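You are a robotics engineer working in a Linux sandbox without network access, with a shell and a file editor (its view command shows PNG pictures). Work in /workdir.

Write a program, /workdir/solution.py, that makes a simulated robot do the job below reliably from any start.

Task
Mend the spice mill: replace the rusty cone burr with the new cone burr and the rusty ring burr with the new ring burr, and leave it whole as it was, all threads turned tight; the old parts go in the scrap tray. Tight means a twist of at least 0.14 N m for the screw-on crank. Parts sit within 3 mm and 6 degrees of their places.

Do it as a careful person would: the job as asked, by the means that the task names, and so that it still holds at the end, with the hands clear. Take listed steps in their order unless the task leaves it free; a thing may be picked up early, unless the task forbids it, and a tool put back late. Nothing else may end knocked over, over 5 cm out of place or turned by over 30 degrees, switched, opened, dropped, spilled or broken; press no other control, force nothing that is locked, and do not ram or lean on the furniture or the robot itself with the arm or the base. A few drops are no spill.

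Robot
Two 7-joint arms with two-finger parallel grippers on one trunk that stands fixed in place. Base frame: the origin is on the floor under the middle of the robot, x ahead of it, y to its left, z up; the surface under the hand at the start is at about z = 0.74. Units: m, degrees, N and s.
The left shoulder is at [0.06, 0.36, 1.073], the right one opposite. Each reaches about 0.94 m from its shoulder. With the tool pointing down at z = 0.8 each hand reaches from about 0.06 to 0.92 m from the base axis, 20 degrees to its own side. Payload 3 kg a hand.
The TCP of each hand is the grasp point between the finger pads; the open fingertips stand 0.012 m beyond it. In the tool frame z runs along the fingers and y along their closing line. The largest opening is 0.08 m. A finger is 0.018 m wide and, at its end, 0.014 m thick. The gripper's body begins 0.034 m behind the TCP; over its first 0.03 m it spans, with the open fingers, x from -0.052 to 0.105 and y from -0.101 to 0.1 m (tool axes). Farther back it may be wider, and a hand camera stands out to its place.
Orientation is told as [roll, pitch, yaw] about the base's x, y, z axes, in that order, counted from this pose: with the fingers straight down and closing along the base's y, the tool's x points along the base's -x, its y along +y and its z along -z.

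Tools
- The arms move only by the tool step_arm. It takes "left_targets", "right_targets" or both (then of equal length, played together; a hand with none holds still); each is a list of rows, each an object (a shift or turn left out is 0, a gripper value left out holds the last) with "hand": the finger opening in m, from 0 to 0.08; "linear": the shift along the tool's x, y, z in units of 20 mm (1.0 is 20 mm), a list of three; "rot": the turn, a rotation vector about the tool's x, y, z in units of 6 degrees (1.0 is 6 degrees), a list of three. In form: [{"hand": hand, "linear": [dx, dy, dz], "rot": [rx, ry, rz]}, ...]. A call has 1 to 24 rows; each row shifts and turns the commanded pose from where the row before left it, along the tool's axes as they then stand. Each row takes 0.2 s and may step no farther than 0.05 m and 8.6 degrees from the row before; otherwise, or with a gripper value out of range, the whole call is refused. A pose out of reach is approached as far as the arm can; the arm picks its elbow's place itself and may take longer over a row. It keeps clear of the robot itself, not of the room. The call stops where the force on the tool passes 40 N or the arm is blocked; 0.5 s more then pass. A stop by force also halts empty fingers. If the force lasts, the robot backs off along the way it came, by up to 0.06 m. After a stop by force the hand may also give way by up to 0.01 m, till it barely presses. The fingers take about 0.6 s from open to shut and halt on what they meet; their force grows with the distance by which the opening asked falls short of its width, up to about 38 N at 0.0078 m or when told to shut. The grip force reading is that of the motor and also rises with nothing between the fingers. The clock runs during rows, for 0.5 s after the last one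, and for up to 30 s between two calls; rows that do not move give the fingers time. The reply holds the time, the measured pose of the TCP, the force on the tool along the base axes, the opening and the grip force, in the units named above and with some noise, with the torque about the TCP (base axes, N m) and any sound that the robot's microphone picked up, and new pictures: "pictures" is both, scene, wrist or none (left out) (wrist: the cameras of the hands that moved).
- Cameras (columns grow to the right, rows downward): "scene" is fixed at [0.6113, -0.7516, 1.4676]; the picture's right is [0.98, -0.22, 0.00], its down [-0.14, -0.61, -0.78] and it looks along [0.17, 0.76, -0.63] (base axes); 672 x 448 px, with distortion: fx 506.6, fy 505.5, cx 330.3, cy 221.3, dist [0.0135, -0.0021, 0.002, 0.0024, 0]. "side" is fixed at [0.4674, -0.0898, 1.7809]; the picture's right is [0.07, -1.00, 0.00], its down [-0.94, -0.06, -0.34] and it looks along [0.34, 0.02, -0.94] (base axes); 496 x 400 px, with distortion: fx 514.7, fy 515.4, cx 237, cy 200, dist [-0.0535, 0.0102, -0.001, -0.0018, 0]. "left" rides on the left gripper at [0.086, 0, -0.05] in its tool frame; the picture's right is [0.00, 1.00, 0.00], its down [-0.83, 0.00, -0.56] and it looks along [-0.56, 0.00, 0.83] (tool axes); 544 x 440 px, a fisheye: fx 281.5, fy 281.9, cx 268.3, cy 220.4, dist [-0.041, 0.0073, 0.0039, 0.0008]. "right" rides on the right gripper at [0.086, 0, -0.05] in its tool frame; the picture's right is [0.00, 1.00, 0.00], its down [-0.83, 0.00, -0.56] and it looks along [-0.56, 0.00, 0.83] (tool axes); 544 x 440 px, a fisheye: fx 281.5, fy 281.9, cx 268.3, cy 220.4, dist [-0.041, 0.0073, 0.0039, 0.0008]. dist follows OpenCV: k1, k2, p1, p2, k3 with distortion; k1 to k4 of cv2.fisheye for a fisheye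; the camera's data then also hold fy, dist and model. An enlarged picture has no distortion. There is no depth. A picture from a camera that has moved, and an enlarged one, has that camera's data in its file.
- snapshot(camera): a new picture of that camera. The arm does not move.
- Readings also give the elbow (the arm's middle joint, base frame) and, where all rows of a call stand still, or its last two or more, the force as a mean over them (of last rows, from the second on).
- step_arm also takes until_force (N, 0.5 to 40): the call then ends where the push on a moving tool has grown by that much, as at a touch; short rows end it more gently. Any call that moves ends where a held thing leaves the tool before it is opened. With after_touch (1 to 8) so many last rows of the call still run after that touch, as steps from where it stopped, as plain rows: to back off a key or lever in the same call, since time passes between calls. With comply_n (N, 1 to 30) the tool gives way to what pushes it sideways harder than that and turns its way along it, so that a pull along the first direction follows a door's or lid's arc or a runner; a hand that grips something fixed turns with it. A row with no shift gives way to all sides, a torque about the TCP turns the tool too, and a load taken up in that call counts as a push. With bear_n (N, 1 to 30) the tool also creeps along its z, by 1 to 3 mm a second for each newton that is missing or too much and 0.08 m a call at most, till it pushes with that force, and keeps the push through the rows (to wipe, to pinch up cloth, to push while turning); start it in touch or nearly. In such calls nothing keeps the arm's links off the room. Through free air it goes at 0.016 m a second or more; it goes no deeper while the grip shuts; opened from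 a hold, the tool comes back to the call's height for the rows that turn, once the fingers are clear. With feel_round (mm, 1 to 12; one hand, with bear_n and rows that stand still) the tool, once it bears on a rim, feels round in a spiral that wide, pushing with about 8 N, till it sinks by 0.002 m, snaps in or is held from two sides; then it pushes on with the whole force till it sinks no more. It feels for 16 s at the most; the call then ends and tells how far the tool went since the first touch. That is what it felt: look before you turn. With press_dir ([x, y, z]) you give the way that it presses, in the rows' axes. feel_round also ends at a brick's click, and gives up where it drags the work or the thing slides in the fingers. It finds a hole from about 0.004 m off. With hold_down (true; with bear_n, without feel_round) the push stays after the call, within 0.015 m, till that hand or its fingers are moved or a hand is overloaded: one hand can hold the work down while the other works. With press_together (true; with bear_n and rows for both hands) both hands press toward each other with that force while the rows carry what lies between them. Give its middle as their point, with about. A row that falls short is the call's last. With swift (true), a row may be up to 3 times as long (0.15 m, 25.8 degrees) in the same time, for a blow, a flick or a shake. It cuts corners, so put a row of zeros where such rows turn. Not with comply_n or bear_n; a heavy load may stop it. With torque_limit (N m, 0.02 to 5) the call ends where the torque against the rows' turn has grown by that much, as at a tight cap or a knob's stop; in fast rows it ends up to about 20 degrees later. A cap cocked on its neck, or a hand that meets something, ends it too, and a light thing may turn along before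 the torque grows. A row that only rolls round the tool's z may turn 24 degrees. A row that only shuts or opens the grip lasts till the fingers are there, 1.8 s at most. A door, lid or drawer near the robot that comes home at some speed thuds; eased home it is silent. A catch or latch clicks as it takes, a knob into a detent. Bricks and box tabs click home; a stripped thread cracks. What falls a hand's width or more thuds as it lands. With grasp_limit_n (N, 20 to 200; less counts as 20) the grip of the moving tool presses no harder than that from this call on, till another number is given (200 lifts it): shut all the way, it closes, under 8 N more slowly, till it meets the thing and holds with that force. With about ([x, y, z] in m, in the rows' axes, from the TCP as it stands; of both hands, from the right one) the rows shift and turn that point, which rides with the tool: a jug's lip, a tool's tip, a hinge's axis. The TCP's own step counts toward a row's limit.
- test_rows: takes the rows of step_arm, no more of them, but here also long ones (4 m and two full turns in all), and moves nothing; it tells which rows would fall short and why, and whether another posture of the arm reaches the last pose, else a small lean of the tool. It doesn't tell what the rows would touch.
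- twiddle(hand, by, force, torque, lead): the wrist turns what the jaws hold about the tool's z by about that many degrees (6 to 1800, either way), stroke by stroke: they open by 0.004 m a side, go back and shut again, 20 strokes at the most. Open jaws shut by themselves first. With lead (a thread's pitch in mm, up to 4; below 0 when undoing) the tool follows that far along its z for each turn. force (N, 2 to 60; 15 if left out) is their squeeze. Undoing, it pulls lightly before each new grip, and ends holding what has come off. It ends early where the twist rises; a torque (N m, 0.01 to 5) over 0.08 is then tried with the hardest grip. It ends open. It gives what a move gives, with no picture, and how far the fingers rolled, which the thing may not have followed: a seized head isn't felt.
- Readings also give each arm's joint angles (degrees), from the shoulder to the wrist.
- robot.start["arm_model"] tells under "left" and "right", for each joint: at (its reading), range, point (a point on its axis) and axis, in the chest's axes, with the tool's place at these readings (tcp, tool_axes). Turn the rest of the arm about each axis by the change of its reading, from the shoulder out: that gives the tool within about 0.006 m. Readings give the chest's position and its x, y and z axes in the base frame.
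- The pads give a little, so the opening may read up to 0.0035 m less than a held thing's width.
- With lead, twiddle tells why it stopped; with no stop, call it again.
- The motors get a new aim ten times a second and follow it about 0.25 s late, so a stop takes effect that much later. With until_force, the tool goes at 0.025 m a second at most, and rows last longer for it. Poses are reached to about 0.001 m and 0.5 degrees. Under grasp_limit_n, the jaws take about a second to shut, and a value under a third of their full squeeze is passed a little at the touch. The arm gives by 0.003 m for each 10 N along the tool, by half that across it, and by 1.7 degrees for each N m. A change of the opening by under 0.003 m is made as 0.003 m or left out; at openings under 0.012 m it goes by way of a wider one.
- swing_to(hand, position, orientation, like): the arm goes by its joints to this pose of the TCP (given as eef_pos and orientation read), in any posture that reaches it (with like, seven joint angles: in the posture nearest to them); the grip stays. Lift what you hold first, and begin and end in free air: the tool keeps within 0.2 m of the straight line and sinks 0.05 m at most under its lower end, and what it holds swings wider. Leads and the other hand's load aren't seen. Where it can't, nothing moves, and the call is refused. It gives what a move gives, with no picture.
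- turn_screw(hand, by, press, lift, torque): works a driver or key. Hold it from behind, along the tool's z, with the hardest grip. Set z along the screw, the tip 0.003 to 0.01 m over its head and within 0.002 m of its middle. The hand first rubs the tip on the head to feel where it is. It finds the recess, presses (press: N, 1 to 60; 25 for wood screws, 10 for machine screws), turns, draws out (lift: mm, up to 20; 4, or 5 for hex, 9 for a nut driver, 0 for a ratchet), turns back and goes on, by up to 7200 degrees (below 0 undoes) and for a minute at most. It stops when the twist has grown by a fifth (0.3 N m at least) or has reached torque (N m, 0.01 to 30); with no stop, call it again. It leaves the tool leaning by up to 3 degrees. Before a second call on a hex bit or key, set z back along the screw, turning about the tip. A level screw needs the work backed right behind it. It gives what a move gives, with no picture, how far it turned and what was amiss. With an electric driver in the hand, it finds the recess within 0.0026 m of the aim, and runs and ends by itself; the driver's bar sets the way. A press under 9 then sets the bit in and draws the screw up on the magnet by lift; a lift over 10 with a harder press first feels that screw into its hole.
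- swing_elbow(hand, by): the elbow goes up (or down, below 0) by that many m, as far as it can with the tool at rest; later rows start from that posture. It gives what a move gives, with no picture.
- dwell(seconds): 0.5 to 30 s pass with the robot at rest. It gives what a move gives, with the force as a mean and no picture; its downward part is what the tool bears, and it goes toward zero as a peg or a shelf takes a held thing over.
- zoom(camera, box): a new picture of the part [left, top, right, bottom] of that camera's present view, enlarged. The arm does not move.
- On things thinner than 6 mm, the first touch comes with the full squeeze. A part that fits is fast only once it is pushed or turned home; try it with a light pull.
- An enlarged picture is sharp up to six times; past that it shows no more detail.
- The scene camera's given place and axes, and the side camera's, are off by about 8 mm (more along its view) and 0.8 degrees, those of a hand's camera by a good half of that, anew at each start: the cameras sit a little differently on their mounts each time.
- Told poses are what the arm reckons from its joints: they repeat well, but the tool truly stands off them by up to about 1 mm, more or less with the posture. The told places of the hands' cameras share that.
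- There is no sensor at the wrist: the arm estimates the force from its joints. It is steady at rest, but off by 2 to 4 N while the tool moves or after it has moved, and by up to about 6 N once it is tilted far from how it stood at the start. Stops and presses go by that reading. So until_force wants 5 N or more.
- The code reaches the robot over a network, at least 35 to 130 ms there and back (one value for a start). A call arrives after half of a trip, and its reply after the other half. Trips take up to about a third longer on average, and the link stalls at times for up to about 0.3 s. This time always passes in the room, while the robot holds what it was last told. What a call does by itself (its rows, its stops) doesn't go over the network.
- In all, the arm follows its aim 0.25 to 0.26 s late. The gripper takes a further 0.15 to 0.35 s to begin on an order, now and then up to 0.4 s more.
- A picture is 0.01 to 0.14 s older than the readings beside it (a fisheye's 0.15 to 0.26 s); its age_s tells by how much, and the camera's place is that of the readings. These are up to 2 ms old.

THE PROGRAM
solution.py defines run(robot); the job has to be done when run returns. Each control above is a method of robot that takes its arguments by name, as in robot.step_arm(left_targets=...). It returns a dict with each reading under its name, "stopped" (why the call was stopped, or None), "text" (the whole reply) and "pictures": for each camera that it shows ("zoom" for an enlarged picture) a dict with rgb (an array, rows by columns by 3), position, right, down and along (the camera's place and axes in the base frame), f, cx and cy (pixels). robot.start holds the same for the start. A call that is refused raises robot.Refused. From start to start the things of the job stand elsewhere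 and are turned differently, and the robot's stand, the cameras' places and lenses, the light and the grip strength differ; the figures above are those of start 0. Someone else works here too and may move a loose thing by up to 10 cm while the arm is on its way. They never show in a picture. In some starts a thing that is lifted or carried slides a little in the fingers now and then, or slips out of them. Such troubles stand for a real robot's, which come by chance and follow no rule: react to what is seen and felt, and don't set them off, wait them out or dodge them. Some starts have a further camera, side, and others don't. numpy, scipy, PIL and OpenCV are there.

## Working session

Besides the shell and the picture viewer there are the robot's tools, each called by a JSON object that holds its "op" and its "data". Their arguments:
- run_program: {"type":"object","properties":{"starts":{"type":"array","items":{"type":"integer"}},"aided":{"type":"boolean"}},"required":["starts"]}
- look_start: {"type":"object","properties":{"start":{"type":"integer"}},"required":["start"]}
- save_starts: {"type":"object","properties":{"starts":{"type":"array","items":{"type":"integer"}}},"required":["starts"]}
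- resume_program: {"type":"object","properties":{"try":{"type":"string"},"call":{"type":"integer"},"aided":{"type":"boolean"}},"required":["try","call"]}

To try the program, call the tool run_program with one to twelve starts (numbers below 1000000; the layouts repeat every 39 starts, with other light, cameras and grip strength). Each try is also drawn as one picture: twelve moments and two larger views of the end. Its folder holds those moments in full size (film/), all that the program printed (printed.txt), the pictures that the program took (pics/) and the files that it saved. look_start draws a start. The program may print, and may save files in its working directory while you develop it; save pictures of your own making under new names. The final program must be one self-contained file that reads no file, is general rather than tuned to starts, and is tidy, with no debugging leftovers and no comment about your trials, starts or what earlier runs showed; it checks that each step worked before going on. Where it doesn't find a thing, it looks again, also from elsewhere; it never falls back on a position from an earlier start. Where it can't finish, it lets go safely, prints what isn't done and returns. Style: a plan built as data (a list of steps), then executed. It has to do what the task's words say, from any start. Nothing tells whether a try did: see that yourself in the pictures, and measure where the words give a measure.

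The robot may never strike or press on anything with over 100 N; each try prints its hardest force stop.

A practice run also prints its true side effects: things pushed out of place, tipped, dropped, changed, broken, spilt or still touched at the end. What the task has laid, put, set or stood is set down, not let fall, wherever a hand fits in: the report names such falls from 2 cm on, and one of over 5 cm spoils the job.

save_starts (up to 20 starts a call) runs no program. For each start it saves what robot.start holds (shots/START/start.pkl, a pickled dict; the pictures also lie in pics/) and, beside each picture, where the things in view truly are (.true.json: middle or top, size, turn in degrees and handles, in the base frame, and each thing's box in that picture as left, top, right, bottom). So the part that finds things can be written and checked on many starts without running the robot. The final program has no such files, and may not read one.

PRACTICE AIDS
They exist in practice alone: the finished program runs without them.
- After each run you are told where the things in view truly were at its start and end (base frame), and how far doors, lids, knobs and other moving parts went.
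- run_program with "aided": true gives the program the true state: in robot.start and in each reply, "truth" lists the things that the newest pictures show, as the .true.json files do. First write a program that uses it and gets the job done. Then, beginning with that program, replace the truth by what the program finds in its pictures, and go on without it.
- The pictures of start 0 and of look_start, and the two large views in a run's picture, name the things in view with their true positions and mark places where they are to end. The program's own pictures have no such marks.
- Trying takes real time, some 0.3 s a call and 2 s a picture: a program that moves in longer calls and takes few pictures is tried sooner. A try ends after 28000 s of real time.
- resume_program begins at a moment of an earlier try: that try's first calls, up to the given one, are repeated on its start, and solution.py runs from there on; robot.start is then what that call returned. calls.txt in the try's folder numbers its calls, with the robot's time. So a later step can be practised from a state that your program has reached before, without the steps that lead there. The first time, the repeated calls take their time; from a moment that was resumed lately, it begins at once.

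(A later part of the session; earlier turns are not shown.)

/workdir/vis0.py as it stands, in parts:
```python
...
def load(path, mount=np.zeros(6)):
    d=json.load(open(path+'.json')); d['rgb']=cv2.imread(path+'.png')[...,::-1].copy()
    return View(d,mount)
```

```bash
cd /workdir/src; cat g_plan.py dev_aided.py
```

```text
class Planner:
    """Chooses arms, hand poses and parking places."""

    def __init__(self, robot, arms, things, table):
        self.robot, self.arms, self.things, self.table = robot, arms, things, table

    def clearance(self, arm, joints, part):
        """Least gap between the arm and the things, leaving out those that it is working on."""
        place, tool, joint_points, joint_axes = arm.chain(joints)
        balls = hand_balls(part.opening if part else 0.08)
        forearm = [joint_points[:, 4] * (1 - back) + joint_points[:, 3] * back + side * joint_axes[:, 5]
                   for back in (0, 0.3) for side in (-0.06, 0.06)]
        points = np.hstack([place[:, None] + balls[:, :3] @ tool.swapaxes(1, 2), np.stack(forearm, 1)])
        radii = np.r_[balls[:, 3], [0.065] * len(forearm)]
        gap = self.table.gap(points) - radii
        mill = self.things["mill"]
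        at_mill = np.linalg.norm(place[:, :2] - mill.place[:2], axis=1) < 0.01
        for thing in self.things.values():
            if thing is not part and thing.place is not None and thing.where != "hand":
                gaps = np.min([block_gap(points, *block) for block in thing.blocks()], 0) - radii
                if part and (thing is mill or thing.where == "mill"):
                    gaps[at_mill] = 1
                gap = np.minimum(gap, gaps * (2.5 if thing.name == "tray" else 1))
        for other in self.arms:
            if other is not arm:
                away = np.linalg.norm(points[..., :2] - other.home[:2], axis=-1) - 0.12
                gap = np.minimum(gap, np.maximum(away, other.home[2] - 0.02 - points[..., 2]) - radii)
        return gap.min(1)

    def route(self, start, targets, roll=0):
        """Corners of the way up, across and down to each target, with a roll there."""
        start = np.broadcast_to(start, targets.shape)
        return [start, *(at_height(pose, np.maximum(pose[..., 2], TRAVEL)) for pose in (start, targets)),
                targets, targets + [0, 0, 0, roll, 0]]

    def rate(self, arm, targets, part=None, roll=0, from_home=False):
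        """Each target with its yaw wound the better way round, and a score that is positive if it can be reached."""
        start, joints = (arm.home, arm.home_joints) if from_home else (arm.pose, arm.joints)
        near = wrap(targets[:, 3] - start[3])
        both = np.vstack([targets, targets])
        both[:, 3] = start[3] + np.r_[near, near - 360 * np.sign(near)]
        joints, score = np.tile(joints, (len(both), 1)), np.ones(len(both))
        corners = self.route(start, both, roll)
        for leg in range(1, len(corners)):
            for poses in between(corners[leg - 1], corners[leg], 0.04, 15):
                joints, spare = arm.follow(joints, poses)
                score = np.minimum(score, (spare - 3) / (25 if leg > 2 else 1))
                if leg > 2:
                    score = np.minimum(score, (self.clearance(arm, joints, part) - 0.002) / 0.03)
        score *= 1 - np.abs(both[:, 3] - start[3]) / 3600
        better = score.reshape(2, -1).argmax(0) * len(targets) + np.arange(len(targets))
        return both[better], score[better]

    def choose(self, arm, targets, merits, part=None, roll=0):
        """The best target that the robot, too, says it can reach, if need be by way of home; or None."""
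        for other in self.arms:
            if other is not arm:
                other.go_home()
        enough = 0.6 * np.minimum(self.rate(arm, targets, part, roll, from_home=True)[1], merits).max()
        for least in (max(enough, 0), 0):
            wound, scores = self.rate(arm, targets, part, roll)
            scores = np.minimum(scores, merits)
            for _ in range(6):
                if scores.max() <= least:
                    break
                target = wound[scores.argmax()]
                corners = self.route(arm.pose, target)
                poses = [*np.linspace(corners[1], corners[2], 18), target]
                reply = self.robot.test_rows(**{f"{arm.hand}_targets": arm.rows(poses)})
                if not any("fall short" in key for key in reply):
                    return target
                scores[(np.abs(wound - target) < [0.05, 0.05, 1, 25, 90]).all(1)] = 0
            arm.go_home()
        return None

    def free_spots(self, part, count=12):
        """Bare places on the table for a part, well away from everything else yet near the mill."""
        spots = grid(np.arange(0.38, 0.74, 0.035), np.arange(-0.56, 0.43, 0.035), [TABLE])
        room = self.table.lookup(self.table.to_taken, spots) + 0.05
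        for thing in self.things.values():
            if thing.place is not None:
                room = np.minimum(room, np.min([block_gap(spots, *block) for block in thing.blocks()], 0))
        room -= part.radius
        merit = np.minimum(room, 0.12) - 0.15 * np.linalg.norm(spots - self.things["mill"].place, axis=1)
        return spots[[index for index in np.argsort(-merit) if room[index] > 0.03][:count]]

    def tray_spots(self, part):
        tray = self.things["tray"]
        spots = tray.place + grid([-0.04, 0, 0.04], [-0.018, 0, 0.018], [TRAY_FLOOR - TABLE]) @ rotation(tray.yaw).T
        for other in self.things.values():
            if other.where == "tray" and other is not part:
                spots = spots[np.linalg.norm(spots - other.place, axis=1) > part.radius + other.radius + 0.015]
        return spots

    def places(self, part, goal, tilt, turns):
        """Hand poses that put a part, held at one of the turns, down at a goal; their merits; the roll needed there."""
        mill = self.things["mill"]
        if goal == "mill":
            spots = [at_height(mill.place, part.seat)]
            yaws = mill.yaw + part.built + np.asarray(turns) if part.keyed else part.turns
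        else:
            spots = self.tray_spots(part) if goal == "tray" else self.free_spots(part)
            yaws = np.arange(0, 360, 20 if tilt else 60)
        if not len(spots):
            raise Trouble(f"there is no room for the {part.name}")
        targets = np.array([[*spot + part.hold * UP, yaw, tilt] for spot in spots for yaw in yaws])
        merits = np.linspace(0.9, 0.7 if goal == "table" else 0.9, len(targets)) + 0.1 * (goal != "table")
        return targets, merits, -150 if (part.name, goal) == ("crank", "mill") else 0

    def transfer(self, part, goal):
        """Arm, grasp and next stop for a part: the goal if one arm can do it well, else a place on the way."""
        ways = [(goal, part.tilt, 1.0)]
        if goal != "table":
            tilts = {part.tilt} if part.where == "mill" else {0, part.tilt / 2, part.tilt}
            ways += [("table", tilt, 0.25) for tilt in tilts]
        options = []
        for arm in self.arms:
            for stop, tilt, worth in ways:
                grasps = np.array([[*part.place + part.hold * UP, part.yaw + turn, tilt] for turn in part.turns])
                scores = self.rate(arm, grasps, part, from_home=True)[1]
                if scores.max() > 0:
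                    targets, merits, roll = self.places(part, stop, tilt, part.turns)
                    merits = np.minimum(merits, self.rate(arm, targets, part, roll, from_home=True)[1])
                    merits = merits if part.keyed and stop == "mill" else merits.max()
                    at_work = np.linalg.norm(arm.pose[:3] - arm.home[:3]) > 0.05
                    value = np.minimum(scores, merits).max() * worth * (1.1 if at_work else 1)
                    options.append((value, arm, grasps, merits, stop))
        for value, arm, grasps, merits, stop in sorted(options, key=lambda option: -option[0]):
            grasp = self.choose(arm, grasps, merits, part) if value > 0 else None
            if grasp is not None:
                return arm, grasp, stop
        raise Trouble(f"no arm can take the {part.name}")

    def viewpoint(self, arm, point, turn, tilt, height, aside=0.0):
        """A hand pose that shows a point from a height, drawn towards the shoulder as far as need be; or None."""
        outward = point[:2] - arm.model["point"][0, :2]
        yaw = np.degrees(np.arctan2(outward[1], outward[0])) - arm.side * turn
        pose = np.array([*point + rotation(yaw) @ [0.05 * tilt / LEAN, aside, 0], yaw, tilt])
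        poses = at_height(pose, height) - np.outer(np.arange(7) * 0.025, [*outward / np.linalg.norm(outward), 0, 0, 0])
        poses = poses[[arm.shows(pose, point) for pose in poses]]
        return self.choose(arm, poses, np.linspace(0.4, 0.2, len(poses))) if len(poses) else None


import pickle, time
np.set_printoptions(precision=4, suppress=True, linewidth=200)
NAMES = {"mill": "spice mill", "tray": "scrap", "crank": "screw-on crank", "hopper": "hopper", "rusty ring": "rusty ring burr",
         "rusty cone": "rusty cone burr", "new ring": "new ring burr", "new cone": "new cone burr"}
class D: truth = {}; t = 0; n = 0; shots = []; calls = 0; fresh = {}
def log(*a):
    with open('log.txt', 'a') as f: print(f"[{D.t:.0f} #{D.calls}]", *[round(x, 4) if isinstance(x, float) else x for x in a], file=f)
class Spy:
    def __init__(s, robot):
        s.robot = robot; s.start = robot.start; s.Refused = robot.Refused; s.note(robot.start)
    def note(s, r):
        D.t = r.get('time', D.t)
        if r.get('truth'):
            D.fresh = {t['name']: t for t in r['truth']}; D.truth.update(D.fresh)
        return r
    def __getattr__(s, name):
        def call(**k):
            r = s.note(getattr(s.robot, name)(**k)); D.calls += 1
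            if r.get('stopped') and 'as much as was asked' not in r['stopped']: log('STOP', name, r['stopped'][:90])
            for l in r.get('text', '').split('\n'):
                if name != 'test_rows' and l and not l.startswith(('left_', 'right_', 'chest', 'time', 'left joints', 'right joints', 'stopped', 'stops so', 'the right tool went', 'the left tool went')) and name not in ('zoom', 'snapshot'): log('NOTE', l[:150])
            if name == 'test_rows' and any('fall short' in key for key in r): log('TEST', r['text'][:5], r['text'][r['text'].find('('):][:100])
            return r
        return call
def tpose(name):
    t = D.truth.get(NAMES[name])
    if t is None: return None
    if name == 'tray': return np.array([*t['top'][:2], TABLE]), t['yaw'] + 90
    c = np.array(t['centre']); yaw = t['yaw']; z = t['foot_top_z'][0]
    if name == 'mill':
        c = c - rotation(yaw) @ [0, -0.003, 0]
    if name == 'crank':
        yaw += 90; c = c - rotation(yaw) @ [0.0305, 0, 0]
    return np.array([c[0], c[1], z]), yaw
def record(tag, arm, name):
    D.shots.append(dict(tag=tag, hand=arm.hand, name=name, pose=arm.pose.copy(), axes=arm.axes.copy(), width=arm.width, truth=dict(D.fresh), t=D.t, calls=D.calls))
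    pickle.dump(D.shots, open('shots.pkl', 'wb'))
class Eyes:
    def __init__(s, things, table): s.things, s.table = things, table
    def survey(s, views):
        for v in views: s.table.add(v); record('survey', v.arm, None)
        for n, t in s.things.items(): t.place, t.yaw = tpose(n)
    def sight(s, arm, thing):
        arm.look(thing.place + UP * getattr(thing, 'height', 0.088 if thing.name == 'mill' else 0.02), 0.025 + {'mill': 0.075, 'tray': 0.09}.get(thing.name, getattr(thing, 'radius', 0)))
        if NAMES[thing.name] not in D.fresh: log('not in view', thing.name); arm.snapshot(); record('extra', arm, thing.name)
        record('sight', arm, thing.name)
        p, yaw = tpose(thing.name)
        if thing.name == 'mill' or thing.where == 'mill':
            for n in ('hopper', 'rusty cone', 'new cone'):
                if s.things[n].where == 'mill' and NAMES[n] in D.fresh: p[:2] = tpose(n)[0][:2]
        if np.linalg.norm(p - thing.place) > 0.004: log('MOVED', thing.name, p - thing.place, D.truth[NAMES[thing.name]].get('tilt'))
        thing.place, thing.yaw = p, yaw
        return True
    def in_hand(s, arm, part):
        arm.look(arm.pose[:3] - 0.3 * part.hold * UP, min(part.radius, 0.05) + 0.02); record('hand', arm, part.name)
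        p, yaw = tpose(part.name); off = arm.axes.T @ (p - arm.pose[:3]); t = D.truth[NAMES[part.name]]
        log('inhand', part.name, ((off - part.offset) * 1000).round(1), 'tilt', t['tilt'], 'w', arm.width, 'yaw', round(yaw), 'z', t['foot_top_z'][0])
        if np.linalg.norm(off - part.offset) > 0.0025 and t['tilt'] < 2: log('SLID'); part.offset = off
    def find(s, arm, part):
        arm.snapshot(); record('lost', arm, part.name)
        if NAMES[part.name] not in D.fresh: arm.note = arm.robot.snapshot(camera='scene'); record('extra', arm, part.name)
        p, yaw = tpose(part.name); t = D.truth[NAMES[part.name]]; log('LOST', part.name, t, 'hand', arm.pose)
        arm.look(p, 0.08); record('lostzoom', arm, part.name)
        if t['tilt'] > 8: raise Trouble('fell over')
        part.place, part.yaw = p, yaw
        part.where = 'mill' if p[2] > 0.8 else 'tray' if p[2] > 0.742 else 'table'
_run = run
def run(robot):
    _run(Spy(robot))
    robot.snapshot(camera='scene')
```

```bash
cd /workdir/src; cat h_job.py
```

```text
class Job:
    """The steps of the plan."""

    def __init__(self, robot):
        self.arms = [Arm(robot, "right"), Arm(robot, "left")]
        self.things = make_things()
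        self.mill = self.things["mill"]
        self.table = TableMap()
        self.eyes = Eyes(self.things, self.table)
        self.planner = Planner(robot, self.arms, self.things, self.table)

    def survey(self):
        for arm in self.arms:
            arm.through(np.array([0.45, 0.27 * arm.side - 0.05, TABLE + 0.42, 0, -8]))
        self.eyes.survey([arm.snapshot() for arm in self.arms])
        for part in self.things.values():
            if part.where == "mill":
                part.built = part.yaw - self.mill.yaw

    def calibrate(self, hand):
        arm, hopper = self.arms[hand == "left"], self.things["hopper"]
        rim = hopper.place + 0.0545 * UP
        for view in CALIBRATION_VIEWS:
            pose = self.planner.viewpoint(arm, rim, *view)
            log("view", hand, view, pose)
            if pose is not None:
                arm.travel(pose)
                arm.look(rim, 0.07); record("calib", arm, "hopper")

    def move(self, name, goal):
        part = self.things[name]
        for _ in range(7):
            arm, grasp, stop = self.planner.transfer(part, goal)
            log("transfer", name, arm.hand, grasp, stop, arm.joints)
            try:
                if self.pick(arm, part, grasp):
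                    self.put(arm, part, stop)
            except Trouble as trouble:
                log("TROUBLE", trouble)
                self.recover(arm, part)
            if part.where == goal:
                return
        raise Trouble(f"the {name} did not get to the {goal}")

    def recover(self, arm, part):
        """After a mishap: put down what is still held, or find where it has got to."""
        arm.rest()
        if part.where == "hand" and abs(arm.width - part.width) < 0.003:
            arm.through(at_height(arm.pose, TRAVEL))
            self.put(arm, part, "table")
        else:
            arm.grip(part.opening)
            arm.through(at_height(arm.pose, TRAVEL))
            self.eyes.find(arm, part)

    def pick(self, arm, part, grasp):
        """Look, go down, grip and lift; False if the part is no longer where the grasp was planned."""
        planned, turn = part.place, grasp[3] - part.yaw
        arm.travel(at_height(grasp, TRAVEL))
        arm.grip(part.opening)
        for above in (0.045, 0.03):
            if not self.eyes.sight(arm, part) or np.linalg.norm(part.place - planned) > 0.012:
                arm.through(at_height(arm.pose, TRAVEL))
                return False
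            grasp = np.array([*part.place + part.hold * UP, *grasp[3:]])
            if part.keyed:
                grasp[3] += wrap(part.yaw + turn - grasp[3])
            arm.settle(grasp + [0, 0, above, 0, 0])
        if arm.probe(grasp[2]):
            raise Trouble(f"the hand met something above the {part.name}")
        arm.settle(grasp)
        arm.grip(0)
        self.check_grip(arm, part)
        if (part.name, part.where) == ("crank", "mill"):
            self.unscrew(arm, part)
        if part.where == "mill" and arm.probe(grasp[2] + part.entry + 0.006):
            raise Trouble(f"the {part.name} does not come off")
        part.where = "hand"
        part.turn, part.upright = turn, grasp[4]
        part.offset = tool_axes(grasp).T @ (-part.hold * UP)
        log("lift", part.name, arm.joints)
        arm.through(at_height(arm.pose, TRAVEL))
        self.check_grip(arm, part)
        return True

    def check_grip(self, arm, part):
        if abs(arm.width - part.width) > 0.003:
            raise Trouble(f"the {part.name} is not in the {arm.hand} hand ({arm.width})")

    def put(self, arm, part, goal):
        self.eyes.in_hand(arm, part)
        targets, merits, roll = self.planner.places(part, goal, part.upright, [part.turn])
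        target = self.planner.choose(arm, targets, merits, part, roll)
        log("put", part.name, target)
        if target is None:
            raise Trouble(f"the {arm.hand} arm cannot put the {part.name} down")
        spot = target[:3] - part.hold * UP
        arm.travel(at_height(target, TRAVEL))
        self.check_grip(arm, part)
        if goal != "table":
            base = self.things[goal]
            before = base.place
            if not self.eyes.sight(arm, base):
                raise Trouble(f"the {goal} is not to be seen")
            spot = spot + base.place - before
        for above in (0.04, 0.008):
            self.eyes.in_hand(arm, part)
            target[:3] = spot - tool_axes(target) @ part.offset
            height = target[2] + above + (part.entry if goal == "mill" else 0.01)
            arm.settle(at_height(target, min(height, TRAVEL)))
        self.check_grip(arm, part)
        rest = target[2] + (PITCH * THREAD / 360 if (part.name, goal) == ("crank", "mill") else 0)
        touched = arm.probe(rest - (0.005 if goal == "mill" else 0.012), 0.003)
        log("touch", touched, (arm.pose[2] - rest) * 1000)
        if goal == "mill" and arm.pose[2] > rest + 0.0015:
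            arm.feel()
            log("feel", (arm.pose[2] - rest) * 1000, (arm.pose - target)[:2] * 1000)
        if abs(arm.pose[2] - rest) > (0.003 if goal == "mill" else 0.012):
            raise Trouble(f"the {part.name} does not go down on the {goal}")
        if (part.name, goal) == ("crank", "mill"):
            self.screw(arm, part)
        arm.grip(part.opening)
        part.where, part.place = goal, spot
        part.yaw = arm.pose[3] - part.turn
        arm.through(at_height(arm.pose, arm.pose[2] + 0.045))
        self.eyes.sight(arm, part)
        arm.through(at_height(arm.pose, TRAVEL))

    def regrip(self, arm, crank, angle):
        """Let go of the hub, turn back and grip it again."""
        pose = arm.pose + [0, 0, 0, angle, 0]
        pose[:2] = self.hub[:2]
        arm.grip(crank.opening)
        arm.roll(angle)
        arm.settle(pose)
        arm.grip(0)
        self.check_grip(arm, crank)

    def comes_off(self, arm):
        """Try the crank with a light pull; it stays in the hand, raised if it is free."""
        pose = arm.pose
        held = arm.probe(pose[2] + 0.006, 0.002)
        log("pull", held, (arm.pose[2] - pose[2]) * 1000)
        if held:
            arm.through(pose)
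        return not held

    def unscrew(self, arm, crank):
        self.hub, turned = arm.pose, 0
        while turned < 2 * THREAD:
            stroke = min((arm.roll_room()[1] - 15) // 30 * 30, STROKE)
            if stroke > 0:
                arm.roll(stroke, PITCH)
                turned += stroke
            log("unscrew", turned, arm.pose, arm.width)
            if turned > THREAD - 360 and self.comes_off(arm):
                return
            self.regrip(arm, crank, -min((arm.roll_room()[0] - 15) // 30 * 30, STROKE))
        raise Trouble("the crank does not come off")

    def screw(self, arm, crank):
        self.hub, turned = arm.pose, 0
        while turned < THREAD + 60:
            stroke = min((arm.roll_room()[0] - 15) // 30 * 30, STROKE, THREAD + 60 - turned)
            if stroke > 0:
                arm.roll(-stroke, PITCH if turned else 0, **({} if turned else {"bear_n": 4}))
                turned += stroke
            log("screw", turned, arm.pose, arm.width, arm.twist)
            self.eyes.in_hand(arm, crank)
            if turned < THREAD + 60:
                self.regrip(arm, crank, min((arm.roll_room()[1] - 15) // 30 * 30, STROKE))


def run(robot):
    job = Job(robot)
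    for index, (action, *arguments) in enumerate(PLAN):
        try:
            getattr(job, action)(*arguments)
        except (Trouble, robot.Refused) as trouble:
            print(f"Stopped: {trouble}. Not done: {PLAN[index:]}")
            return
    print("The mill is mended.")
```

```bash
cd /workdir/runs; ls; for d in 014_*; do echo "== $d $(tail -1 $d/log.txt | cut -c1-40)"; grep -E "TROUBLE|LOST|MOVED|SLID|STOP|TEST|feel|not in view" $d/log.txt | cut -c1-170 | head -14; done
```

```text
002_start0
003_start8
004_start8
005_start8
006_start8
007_start8
008_start1
008_start12
008_start13
008_start9
009_start12
010_start8
011_start8
012_start8
013_start0
013_start1
013_start13
013_start14
013_start17
013_start2
013_start3
013_start4
013_start5
013_start6
013_start7
013_start8
014_start1
014_start10
014_start11
014_start13
014_start14
014_start16
014_start17
014_start3
014_start5
014_start7
014_start8
014_start9
== 014_start1 [583 #434] SLID
[166 #115] SLID
[583 #434] SLID
== 014_start10 [613 #428] inhand crank [-0.5 -0.4  0. ]
[374 #256] STOP step_arm stopped in row 3 (left hand): it sank and bears again, or is held from two sides; the comm
[374 #256] feel -0.1064 [0.0098 0.9981]
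[396 #271] MOVED new ring [-0.051  0.004  0.   ] 0
[602 #420] SLID
== 014_start11 [344 #231] LOST rusty cone {'name': 'rus
[340 #227] STOP step_arm stopped in row 6 (left hand): the held thing left the tool; the commanded pose is now the 
[340 #227] TROUBLE the left arm was stopped: stopped in row 6 (left hand): the held thing left the tool; the commanded pose is now the measured one
[344 #231] LOST rusty cone {'name': 'rusty cone burr', 'centre': [0.421, 0.24, 0.751], 'size': [0.029, 0.028, 0.042], 'yaw': -120.0, 'tilt': 99, 'foot_top_z': [0.729, 0.7
== 014_start13 [598 #439] inhand crank [-0.4 -0.6 -1.1]
[171 #120] SLID
[446 #330] SLID
== 014_start14 [606 #427] inhand crank [-0.9  0.4 -0.2]
== 014_start16 [647 #446] inhand crank [ 0.4 -0.3  1. ]
[282 #194] SLID
[411 #289] STOP step_arm stopped in row 3 (right hand): the held thing left the tool; the commanded pose is now the
[411 #289] TROUBLE the right arm was stopped: stopped in row 3 (right hand): the held thing left the tool; the commanded pose is now the measured one
[416 #293] LOST new ring {'name': 'new ring burr', 'centre': [0.589, -0.232, 0.752], 'size': [0.046, 0.046, 0.024], 'yaw': -135.0, 'tilt': 0, 'foot_top_z': [0.74, 0.764]}
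[549 #386] feel 1.3 [ 0.5843 -0.1053]
== 014_start17 [627 #447] inhand crank [0.2 1.1 0.4] ti
[420 #315] TROUBLE the hopper is not in the right hand (0.0)
[425 #319] LOST hopper {'name': 'hopper', 'centre': [0.404, -0.015, 0.771], 'size': [0.103, 0.103, 0.062], 'yaw': -2.0, 'tilt': 0, 'foot_top_z': [0.74, 0.802]} hand [ 0.4
[475 #350] feel -0.9 [0.2901 0.2133]
[531 #384] feel 2.1 [0.1926 0.3008]
[578 #415] SLID
== 014_start3 [647 #446] inhand crank [0.4 0.3 0.4] ti
== 014_start5 [588 #436] inhand crank [ 0.2  0.3 -0.2]
[181 #127] SLID
[570 #424] SLID
== 014_start7 [579 #416] inhand crank [ 0.2  0.1 -1.8]
== 014_start8 [594 #437] inhand crank [ 0.4  0.7 -0.9]
[187 #132] SLID
== 014_start9 [620 #448] inhand crank [ 1.2 -0.1  0.7]
[227 #162] STOP step_arm stopped in row 6 (right hand): the held thing left the tool; the commanded pose is now the
[227 #162] TROUBLE the right arm was stopped: stopped in row 6 (right hand): the held thing left the tool; the commanded pose is now the measured one
[231 #166] LOST hopper {'name': 'hopper', 'centre': [0.416, 0.14, 0.771], 'size': [0.103, 0.103, 0.062], 'yaw': 180.0, 'tilt': 0, 'foot_top_z': [0.74, 0.802]} hand [ 0.41
[298 #219] TROUBLE the rusty cone does not come off
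[302 #223] LOST rusty cone {'name': 'rusty cone burr', 'centre': [0.609, -0.02, 0.849], 'size': [0.029, 0.028, 0.042], 'yaw': -106.0, 'tilt': 0, 'foot_top_z': [0.828, 0.8
[482 #352] feel -1.3 [-0.3835 -0.5989]
```

```bash
cd /workdir/runs; grep -vE "view |NOTE" 014_start17/log.txt | cut -c1-170 | tail -45; grep NOTE 014_*/log.txt | cut -d']' -f2 | sed 's/[0-9.]\+/N/g' | sort | uniq -c | sort -rn | head
```

```text
[386 #287] inhand new ring [-0.5  0.3 -0.4] tilt 0 w 0.0448 yaw -17 z 0.979
[386 #288] put new ring [   0.6348   -0.0936    0.85   -100.       45.    ]
[389 #291] inhand new ring [-1.1  0.1  0.3] tilt 0 w 0.0448 yaw -20 z 0.977
[393 #295] inhand new ring [-0.3  0.1 -0.2] tilt 1 w 0.0448 yaw -19 z 0.888
[398 #298] touch True 0.2861
[402 #303] transfer hopper right [ 0.449  0.069  0.795 -0.     0.   ] mill [  3.8  13.5  15.2 118.9  60.8  41.3  72.7]
[420 #315] TROUBLE the hopper is not in the right hand (0.0)
[425 #319] LOST hopper {'name': 'hopper', 'centre': [0.404, -0.015, 0.771], 'size': [0.103, 0.103, 0.062], 'yaw': -2.0, 'tilt': 0, 'foot_top_z': [0.74, 0.802]} hand [ 0.4
[425 #321] transfer hopper right [ 0.404 -0.015  0.795 -2.     0.   ] mill [ 26.   10.   22.7 117.1  -5.   53.8  51.6]
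[441 #334] lift hopper [ 27.5  22.1  15.1 138.5 -15.9  21.   58.2]
[444 #336] inhand hopper [-0.2  0.   1.6] tilt 0 w 0.0216 yaw -7 z 0.944
[444 #337] put hopper [  0.635  -0.094   0.889 -36.      0.   ]
[446 #340] inhand hopper [ 0.6 -0.1  1.7] tilt 0 w 0.0216 yaw -42 z 0.943
[450 #344] inhand hopper [ 0.2 -0.5  1.9] tilt 0 w 0.0216 yaw -42 z 0.902
[458 #349] touch True 1.8
[475 #350] feel -0.9 [0.2901 0.2133]
[480 #355] transfer crank right [  0.5199  -0.3505   0.758  -30.       0.    ] mill [ 15.   18.3  10.6 104.5  -3.6  57.6  62. ]
[495 #367] lift crank [  2.   24.9  -0.6 142.6   0.4  12.3  31. ]
[498 #369] inhand crank [ 0.6 -0.3  3.4] tilt 5 w 0.0266 yaw 255 z 0.979
[498 #370] put crank [  0.635  -0.094   0.914 129.      0.   ]
[504 #374] inhand crank [0.2 0.3 4.1] tilt 5 w 0.0266 yaw 54 z 0.978
[508 #378] inhand crank [0.1 0.9 3.6] tilt 5 w 0.0266 yaw 54 z 0.945
[514 #383] touch True 2.1
[531 #384] feel 2.1 [0.1926 0.3008]
[534 #385] screw 180.0 [  0.6354  -0.0926   0.9229 -51.3      0.2   ] 0.0266 0.0
[534 #386] inhand crank [-0.4 -0.8  1.9] tilt 0 w 0.0266 yaw 234 z 0.903
[546 #393] screw 420.0 [  0.6351  -0.0925   0.9221 -51.5     -0.1   ] 0.0266 0.0
[546 #394] inhand crank [-0.7 -1.2  1.1] tilt 0 w 0.0266 yaw -6 z 0.903
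[558 #401] screw 660.0 [  0.635   -0.0922   0.9218 -51.8     -0.2   ] 0.0266 0.1
[558 #402] inhand crank [-0.6 -0.6  1.8] tilt 0 w 0.0266 yaw 113 z 0.902
[567 #407] screw 900.0 [  0.6356  -0.093    0.9209 -52.2      0.3   ] 0.0266 0.02
[567 #408] inhand crank [ 0.3 -0.   1.9] tilt 0 w 0.0266 yaw 233 z 0.901
[578 #414] screw 1140.0 [  0.6353  -0.0927   0.9204 -52.3     -0.2   ] 0.0266 0.01
[578 #415] inhand crank [-0.  -0.8  2.4] tilt 0 w 0.0266 yaw -7 z 0.9
[578 #415] SLID
[590 #422] screw 1380.0 [  0.6359  -0.0933   0.9193 -52.2      0.    ] 0.0266 0.13
[590 #423] inhand crank [ 0.8  0.2 -0.1] tilt 0 w 0.0266 yaw 113 z 0.899
[599 #428] screw 1620.0 [  0.6354  -0.0931   0.9183 -53.      -0.1   ] 0.0266 -0.09
[599 #429] inhand crank [ 0.6  0.4 -0.1] tilt 0 w 0.0266 yaw 232 z 0.898
[609 #434] screw 1860.0 [  0.6348  -0.0922   0.9172 -53.8      0.2   ] 0.0266 0.05
[609 #435] inhand crank [-0.5  0.4 -0.2] tilt 0 w 0.0266 yaw -8 z 0.897
[619 #440] screw 2100.0 [  0.6353  -0.0928   0.9167 -54.3     -0.2   ] 0.0266 -0.05
[619 #441] inhand crank [-0.2  0.1 -0.7] tilt 0 w 0.0266 yaw 111 z 0.897
[627 #446] screw 2220.0 [ 0.6352 -0.0927  0.9168 65.8     0.    ] 0.0266 0.37
[627 #447] inhand crank [0.2 1.1 0.4] tilt 0 w 0.0266 yaw 51 z 0.896
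      1  NOTE heard: thud
```

```bash
cd /workdir/runs; ls 014_start17 014_start17/pics | head -30; cat > /tmp/y.py <<'E'
import pickle,sys
for r in sys.argv[1:]:
    S=pickle.load(open(f'/workdir/runs/{r}/shots.pkl','rb'))
    print(r)
    last=None
    for s in S:
        t=s['truth']
        v=(t.get('hopper',{}).get('yaw'),t.get('spice mill',{}).get('yaw'))
        if v!=last and v[0] is not None: print('  ',s['calls'],s['tag'],s['name'],v,t['hopper']['centre'],s['pose'][3].round())
        last=v
E
python3 /tmp/y.py 014_start17 014_start5 014_start13
```

```text
014_start17:
calls.txt
film
film.png
log.txt
pics
printed.txt
shots.pkl
solution.py

014_start17/pics:
000_left.json
000_left.png
000_right.json
000_right.png
000_scene.json
000_scene.png
000_side.json
000_side.png
003_right.json
003_right.png
004_left.json
004_left.png
011_zoom.json
011_zoom.png
015_zoom.json
015_zoom.png
018_zoom.json
018_zoom.png
022_zoom.json
014_start17
   4 survey None (-36.0, -36.0) [0.635, -0.093, 0.865] 0.0
   159 hand hopper (0.0, -36.0) [0.45, 0.07, 0.977] -0.0
   319 lost hopper (-2.0, -36.0) [0.404, -0.015, 0.771] -0.0
   336 hand hopper (-7.0, -36.0) [0.403, -0.015, 0.975] -2.0
   339 sight mill (-42.0, -36.0) [0.635, -0.094, 0.974] -36.0
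   353 sight hopper (-50.0, -36.0) [0.635, -0.094, 0.865] -35.0
014_start5
   4 survey None (-94.0, -94.0) [0.635, 0.054, 0.865] 0.0
   158 hand hopper (-93.0, -94.0) [0.635, 0.053, 0.976] 86.0
   161 hand hopper (-119.0, -94.0) [0.416, 0.174, 0.976] 60.0
   331 sight mill (-94.0, -94.0) [0.635, 0.053, 0.977] 86.0
   436 hand crank (-88.0, -94.0) [0.635, 0.053, 0.865] 69.0
014_start13
   4 survey None (-77.0, -77.0) [0.568, -0.053, 0.865] 0.0
   157 hand hopper (-120.0, -77.0) [0.416, 0.176, 0.976] 60.0
   329 sight mill (-74.0, -77.0) [0.57, -0.056, 0.973] 103.0
```

```bash
cd /workdir; python3 - <<'E'
import json,glob
t=json.load(open(sorted(glob.glob('shots/0/pics/*left*.true.json'))[0]))
for x in (t if isinstance(t,list) else t.get('things',t)): print(x)
E
grep -vE "view |NOTE|unscrew|screw" runs/014_start9/log.txt | cut -c1-190 | sed -n 8,32p
```

```text
{'name': 'spice mill', 'centre': [0.791, -0.103, 0.824], 'size': [0.136, 0.142, 0.168], 'yaw': -87.0, 'tilt': 0, 'foot_top_z': [0.74, 0.908], 'box': [121, 170, 200, 245]}
{'name': 'new cone burr', 'centre': [0.72, -0.309, 0.761], 'size': [0.029, 0.028, 0.042], 'yaw': 37.0, 'tilt': 0, 'foot_top_z': [0.74, 0.782], 'box': [75, 169, 92, 187]}
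{'name': 'new ring burr', 'centre': [0.71, -0.221, 0.752], 'size': [0.046, 0.046, 0.024], 'yaw': -17.0, 'tilt': 0, 'foot_top_z': [0.74, 0.764], 'box': [101, 158, 124, 183]}
{'name': 'hopper', 'centre': [0.794, -0.103, 0.865], 'size': [0.103, 0.103, 0.062], 'yaw': -87.0, 'tilt': 0, 'foot_top_z': [0.834, 0.896], 'box': [120, 210, 170, 261]}
{'name': 'screw-on crank', 'centre': [0.824, -0.102, 0.915], 'size': [0.028, 0.089, 0.038], 'yaw': -87.0, 'tilt': 0, 'foot_top_z': [0.896, 0.934], 'box': [131, 236, 157, 286]}
{'name': 'rusty cone burr', 'centre': [0.794, -0.103, 0.849], 'size': [0.029, 0.028, 0.042], 'yaw': -87.0, 'tilt': 0, 'foot_top_z': [0.828, 0.87], 'box': [144, 220, 158, 234]}
{'name': 'rusty ring burr', 'centre': [0.794, -0.103, 0.84], 'size': [0.046, 0.046, 0.024], 'yaw': -87.0, 'tilt': 0, 'foot_top_z': [0.828, 0.852], 'box': [139, 219, 161, 234]}
{'name': 'scrap', 'top': [0.775, 0.17, 0.744], 'size': [0.112, 0.152], 'yaw': -90.0}
[187 #130] inhand crank [-0.5 -0.1  2.1] tilt 5 w 0.0269 yaw -75 z 0.981
[190 #133] inhand crank [-0.3  0.4  2.2] tilt 4 w 0.0269 yaw -75 z 0.788
[197 #138] touch True 1.6
[202 #143] transfer hopper right [ 0.609 -0.019  0.889 74.     0.   ] table [-47.1 -13.5  43.5 140.3  12.   50.  -12.2]
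[220 #156] lift hopper [-11.8  37.1  50.1 103.4 -34.   55.3 -21.1]
[222 #158] inhand hopper [-0.7 -0.2 -0.4] tilt 0 w 0.0218 yaw -106 z 0.945
[222 #159] put hopper [0.415 0.14  0.795 0.    0.   ]
[225 #161] inhand hopper [-0.6 -0.2 -0.3] tilt 1 w 0.0218 yaw -180 z 0.944
[227 #162] STOP step_arm stopped in row 6 (right hand): the held thing left the tool; the commanded pose is now the
[227 #162] TROUBLE the right arm was stopped: stopped in row 6 (right hand): the held thing left the tool; the commanded pose is now the measured one
[231 #166] LOST hopper {'name': 'hopper', 'centre': [0.416, 0.14, 0.771], 'size': [0.103, 0.103, 0.062], 'yaw': 180.0, 'tilt': 0, 'foot_top_z': [0.74, 0.802]} hand [ 0.4155  0.1398  1.0004 -
[237 #171] transfer rusty ring left [ 0.609 -0.019  0.85  24.    45.   ] tray [ -5.3 -31.1  -0.6 144.4  -0.4  66.5  -5.4]
[257 #185] lift rusty ring [14.7 55.8 16.6 65.4 20.  89.8 46.3]
[259 #187] inhand rusty ring [ 0.4 -0.8  0.4] tilt 0 w 0.0454 yaw -106 z 0.978
[259 #188] put rusty ring [ 0.675  0.238  0.766 80.    45.   ]
[262 #191] inhand rusty ring [1.  0.3 0.6] tilt 1 w 0.0454 yaw -50 z 0.978
[267 #195] inhand rusty ring [0.4 0.  1.3] tilt 1 w 0.0454 yaw -50 z 0.793
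[274 #200] touch True -0.0139
[279 #205] transfer rusty cone left [ 0.609 -0.019  0.865 24.    45.   ] tray [ -6.7  23.    7.2 102.   44.1  71.3  59.2]
[298 #219] TROUBLE the rusty cone does not come off
[302 #223] LOST rusty cone {'name': 'rusty cone burr', 'centre': [0.609, -0.02, 0.849], 'size': [0.029, 0.028, 0.042], 'yaw': -106.0, 'tilt': 0, 'foot_top_z': [0.828, 0.87]} hand [ 0.6088 -0
[302 #225] transfer rusty cone left [ 0.609 -0.02   0.865 24.    45.   ] tray [13.5 47.  17.9 63.1 22.  98.9 51.8]
[323 #239] lift rusty cone [13.8 50.  17.3 64.8 21.6 95.5 49.4]
[324 #241] inhand rusty cone [ 0.2 -0.5 -0.4] tilt 0 w 0.0165 yaw -107 z 0.963
[329 #245] put rusty cone [   0.635    0.202    0.781 -140.      45.   ]
```

```bash
cd /workdir; cat > ds.py <<'E'
import pickle, json, glob, os, sys, numpy as np, cv2
def load(run):
    d=f'/workdir/runs/{run}'
    S=pickle.load(open(d+'/shots.pkl','rb'))
    P=[p for p in sorted(glob.glob(d+'/pics/*.png')) if not os.path.basename(p).startswith('000_')]
    out=[];i=0
    for k,s in enumerate(S):
        if i>=len(P): break
        s=dict(s); s['file']=P[i]; s['run']=run; s['k']=k; i+=1; out.append(s)
    return out
def pic(s):
    j=json.load(open(s['file'][:-4]+'.json')); j['rgb']=cv2.imread(s['file'])[:,:,::-1].copy(); return j
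if __name__=='__main__':
    for s in load(sys.argv[1]): print(s['k'],s['calls'],os.path.basename(s['file']),s['tag'],s['hand'],s['name'],s['pose'].round(3))
E
python3 ds.py 014_start3 | cut -c1-100; cat runs/014_start3/pics/011_zoom.json; cat runs/014_start3/pics/003_right.json; cat mont.py
```

```text
0 4 003_right.png survey right None [ 0.45 -0.32  1.16  0.   -7.8 ]
1 4 004_left.png survey left None [ 0.45   0.22   1.161 -0.2   -7.8  ]
2 10 011_zoom.png calib left hopper [  0.634  -0.099   1.12  -38.6     0.   ]
3 13 015_zoom.png calib left hopper [  0.683  -0.077   1.    -38.6     0.   ]
4 16 018_zoom.png calib left hopper [ 6.160e-01 -9.600e-02  1.001e+00 -1.190e+02  4.000e-01]
5 19 022_zoom.png calib left hopper [ 6.530e-01 -1.160e-01  1.020e+00 -1.989e+02 -4.000e-01]
6 22 025_zoom.png calib left hopper [ 5.890e-01 -1.270e-01  1.000e+00 -2.087e+02  4.530e+01]
7 25 029_zoom.png calib left hopper [ 5.750e-01 -1.100e-01  1.039e+00 -1.390e+02  4.460e+01]
8 31 036_zoom.png calib right hopper [ 0.652 -0.115  1.118 22.     0.2  ]
9 34 040_zoom.png calib right hopper [ 0.633 -0.07   1.    22.4    0.1  ]
10 37 043_zoom.png calib right hopper [  0.691  -0.108   1.    102.5    -0.4  ]
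11 40 047_zoom.png calib right hopper [ 6.520e-01 -1.160e-01  1.020e+00  1.826e+02  1.000e-01]
12 43 050_zoom.png calib right hopper [ 6.110e-01 -1.660e-01  9.990e-01  1.923e+02  4.510e+01]
13 46 054_zoom.png calib right hopper [ 6.510e-01 -5.700e-02  1.040e+00  1.224e+02  4.470e+01]
14 50 059_zoom.png sight right crank [ 0.651 -0.116  1.    60.9    0.4  ]
15 52 061_zoom.png sight right crank [ 0.652 -0.116  0.959 60.9   -0.1  ]
16 114 139_zoom.png hand right crank [ 6.520e-01 -1.160e-01  1.001e+00  2.125e+02 -1.000e-01]
17 118 144_zoom.png hand right crank [ 0.731 -0.49   1.002  0.1   -0.3  ]
18 122 148_zoom.png hand right crank [ 0.73  -0.491  0.808 -0.4    0.   ]
19 130 157_zoom.png sight right crank [ 0.73  -0.49   0.802  0.     0.2  ]
20 135 163_zoom.png sight right hopper [ 0.653 -0.116  1.002 76.     0.   ]
21 137 165_zoom.png sight right hopper [ 0.652 -0.116  0.934 76.    -0.4  ]
22 148 177_zoom.png hand right hopper [ 0.651 -0.115  1.    76.2    0.2  ]
23 151 181_zoom.png hand right hopper [ 0.415 -0.036  0.999  0.2   -0.2  ]
24 155 185_zoom.png hand right hopper [ 0.415 -0.036  0.845  0.2   -0.3  ]
25 161 192_zoom.png sight right hopper [ 0.415 -0.035  0.839 -0.3    0.   ]
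26 169 201_zoom.png sight left rusty ring [ 0.65  -0.116  0.997 55.9   44.9  ]
27 173 205_zoom.png sight left rusty ring [ 0.652 -0.116  0.895 55.9   44.9  ]
28 182 215_zoom.png hand left rusty ring [ 0.652 -0.116  1.    56.5   45.   ]
29 185 218_zoom.png sight left tray [ 0.676  0.239  0.999 79.8   45.2  ]
30 186 219_zoom.png hand left rusty ring [ 0.676  0.239  0.999 79.8   45.2  ]
31 190 223_zoom.png hand left rusty ring [ 0.675  0.237  0.817 80.3   44.8  ]
32 197 231_zoom.png sight left rusty ring [ 0.675  0.237  0.811 80.1   45.1  ]
33 202 236_zoom.png sight left rusty cone [ 0.651 -0.116  1.    56.1   45.   ]
34 204 239_zoom.png sight left rusty cone [ 0.652 -0.116  0.91  56.1   45.1  ]
35 211 246_zoom.png hand left rusty cone [ 0.652 -0.117  1.    56.    44.7  ]
36 217 253_zoom.png sight left tray [   0.634    0.202    1.    -140.      45.   ]
37 218 254_zoom.png hand left rusty cone [   0.634    0.202    1.    -140.      45.   ]
38 222 258_zoom.png hand left rusty cone [   0.634    0.202    0.831 -139.8     45.   ]
39 230 267_zoom.png sight left rusty cone [   0.635    0.202    0.826 -139.8     45.   ]
40 238 276_zoom.png sight right new cone [  0.596  -0.326   0.999 -16.8    45.1  ]
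41 242 280_zoom.png sight right new cone [  0.596  -0.326   0.823 -16.7    45.   ]
42 250 288_zoom.png hand right new cone [  0.596  -0.326   1.    -16.6    45.2  ]
43 253 292_zoom.png sight right mill [  0.652  -0.116   0.999 -19.9    45.2  ]
44 254 293_zoom.png hand right new cone [  0.652  -0.116   0.999 -19.9    45.2  ]
45 258 297_zoom.png hand right new cone [  0.652  -0.116   0.985 -19.9    45.1  ]
46 267 307_zoom.png sight right new cone [  0.652  -0.117   0.91  -20.5    44.8  ]
47 276 316_zoom.png sight right new ring [ 7.790e-01 -1.870e-01  1.001e+00  1.749e+02 -1.000e-01]
48 278 318_zoom.png sight right new ring [ 7.780e-01 -1.860e-01  8.070e-01  1.749e+02  1.000e-01]
49 285 326_zoom.png hand right new ring [  0.778  -0.187   1.    174.9     0.   ]
50 289 330_zoom.png hand right new ring [ 0.556 -0.315  1.     0.4    0.   ]
51 293 334_zoom.png hand right new ring [ 0.555 -0.315  0.812 -0.1    0.   ]
52 301 343_zoom.png sight right new ring [ 0.555 -0.315  0.807 -0.1    0.   ]
53 306 348_zoom.png sight right new ring [  0.556  -0.315   1.    -20.1    44.8  ]
54 309 351_zoom.png sight right new ring [  0.556  -0.315   0.807 -19.8    45.1  ]
55 315 358_zoom.png hand right new ring [  0.556  -0.316   1.    -20.2    44.8  ]
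56 318 361_zoom.png sight right mill [  0.653  -0.117   0.999 -20.3    45.   ]
57 319 362_zoom.png hand right new ring [  0.653  -0.117   0.999 -20.3    45.   ]
58 321 364_zoom.png hand right new ring [  0.652  -0.116   0.91  -19.9    45.1  ]
59 328 371_zoom.png sight right new ring [  0.653  -0.116   0.895 -20.2    44.7  ]
60 333 376_zoom.png sight right hopper [ 0.414 -0.036  1.     0.3    0.3  ]
61 335 379_zoom.png sight right hopper [ 0.415 -0.035  0.84  -0.2    0.1  ]
62 341 385_zoom.png hand right hopper [ 0.415 -0.036  1.    -0.2    0.1  ]
63 344 388_zoom.png sight right mill [ 0.652 -0.115  1.    75.8    0.1  ]
64 345 389_zoom.png hand right hopper [ 0.652 -0.115  1.    75.8    0.1  ]
65 348 392_zoom.png hand right hopper [ 0.652 -0.116  0.959 75.8   -0.4  ]
66 356 401_zoom.png sight right hopper [ 0.652 -0.116  0.934 76.    -0.1  ]
67 361 406_zoom.png sight right crank [ 0.73  -0.491  1.001 30.1   -0.3  ]
68 365 410_zoom.png sight right crank [ 0.73  -0.491  0.804 29.7   -0.1  ]
69 374 419_zoom.png hand right crank [ 0.73  -0.491  1.    30.1   -0.1  ]
70 377 423_zoom.png sight right mill [ 0.652 -0.116  0.999 91.1    0.   ]
71 378 424_zoom.png hand right crank [ 0.652 -0.116  0.999 91.1    0.   ]
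72 380 426_zoom.png hand right crank [ 0.652 -0.116  0.966 91.     0.   ]
73 387 433_zoom.png hand right crank [  0.652  -0.117   0.921 -59.5    -0.2  ]
74 393 439_zoom.png hand right crank [  0.652  -0.116   0.92  -60.2     0.3  ]
75 399 446_zoom.png hand right crank [  0.652  -0.117   0.919 -60.7    -0.1  ]
76 406 453_zoom.png hand right crank [  0.651  -0.116   0.919 -60.7     0.   ]
77 412 459_zoom.png hand right crank [  0.651  -0.116   0.918 -61.4     0.   ]
78 418 466_zoom.png hand right crank [  0.652  -0.116   0.917 -61.8    -0.2  ]
79 426 474_zoom.png hand right crank [  0.652  -0.117   0.917 -61.8     0.1  ]
80 433 481_zoom.png hand right crank [  0.651  -0.116   0.916 -61.9    -0.1  ]
81 439 488_zoom.png hand right crank [  0.652  -0.116   0.915 -62.5     0.   ]
82 446 495_zoom.png hand right crank [ 0.652 -0.115  0.914 58.2   -0.3  ]
83 449 498_zoom.png sight right crank [ 0.651 -0.116  0.959 57.7   -0.3  ]
{"position": [0.5662, -0.0453, 1.1741], "right": [0.6239, 0.7814, 0.0042], "down": [0.6451, -0.5181, 0.5617], "along": [0.4412, -0.3477, -0.8274], "f": 1154.7, "cx": 287.1, "cy": 545.4, "age_s": 0.212}{"position": [0.3577, -0.3202, 1.2015], "right": [-0.0006, 1.0, -0.0015], "down": [0.7433, 0.0015, 0.669], "along": [0.669, -0.0007, -0.7433], "f": 281.5, "cx": 268.3, "cy": 220.4, "fy": 281.9, "dist": [-0.041, 0.0073, 0.0039, 0.0008], "model": "fisheye", "age_s": 0.238}import sys, cv2, numpy as np
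def mont(files, out, cols=3, w=None, labels=True):
    ims=[cv2.imread(f) if isinstance(f,str) else f for f in files]
    W=w or max(i.shape[1] for i in ims)
    ims=[cv2.resize(i,(W,int(i.shape[0]*W/i.shape[1])),interpolation=cv2.INTER_AREA if W<i.shape[1] else cv2.INTER_CUBIC) for i in ims]
    H=max(i.shape[0] for i in ims)
    rows=(len(ims)+cols-1)//cols
    M=np.zeros((rows*H,cols*W,3),np.uint8)
    for k,i in enumerate(ims):
        if labels and isinstance(files[k],str):
            cv2.putText(i,'/'.join(files[k].split('/')[-3:]).replace('/pics','').replace('.png',''),(3,14),0,0.45,(0,255,255),1)
        M[k//cols*H:k//cols*H+i.shape[0],k%cols*W:(k%cols+1)*W]=i
    cv2.imwrite(out,M)
if __name__=='__main__':
    mont(sys.argv[4:],sys.argv[1],int(sys.argv[2]),int(sys.argv[3]) or None)
```

```bash
cd /workdir; P=runs/014_start3/pics; python3 mont.py /tmp/m.png 6 320 $P/{059,061,139,148,157,163,165,177,201,205,215,236,239,246,276,280,288,292,316,318,326,348,351,361,364,388,392,406,423,426}_zoom.png
```

```text
(no output)
```

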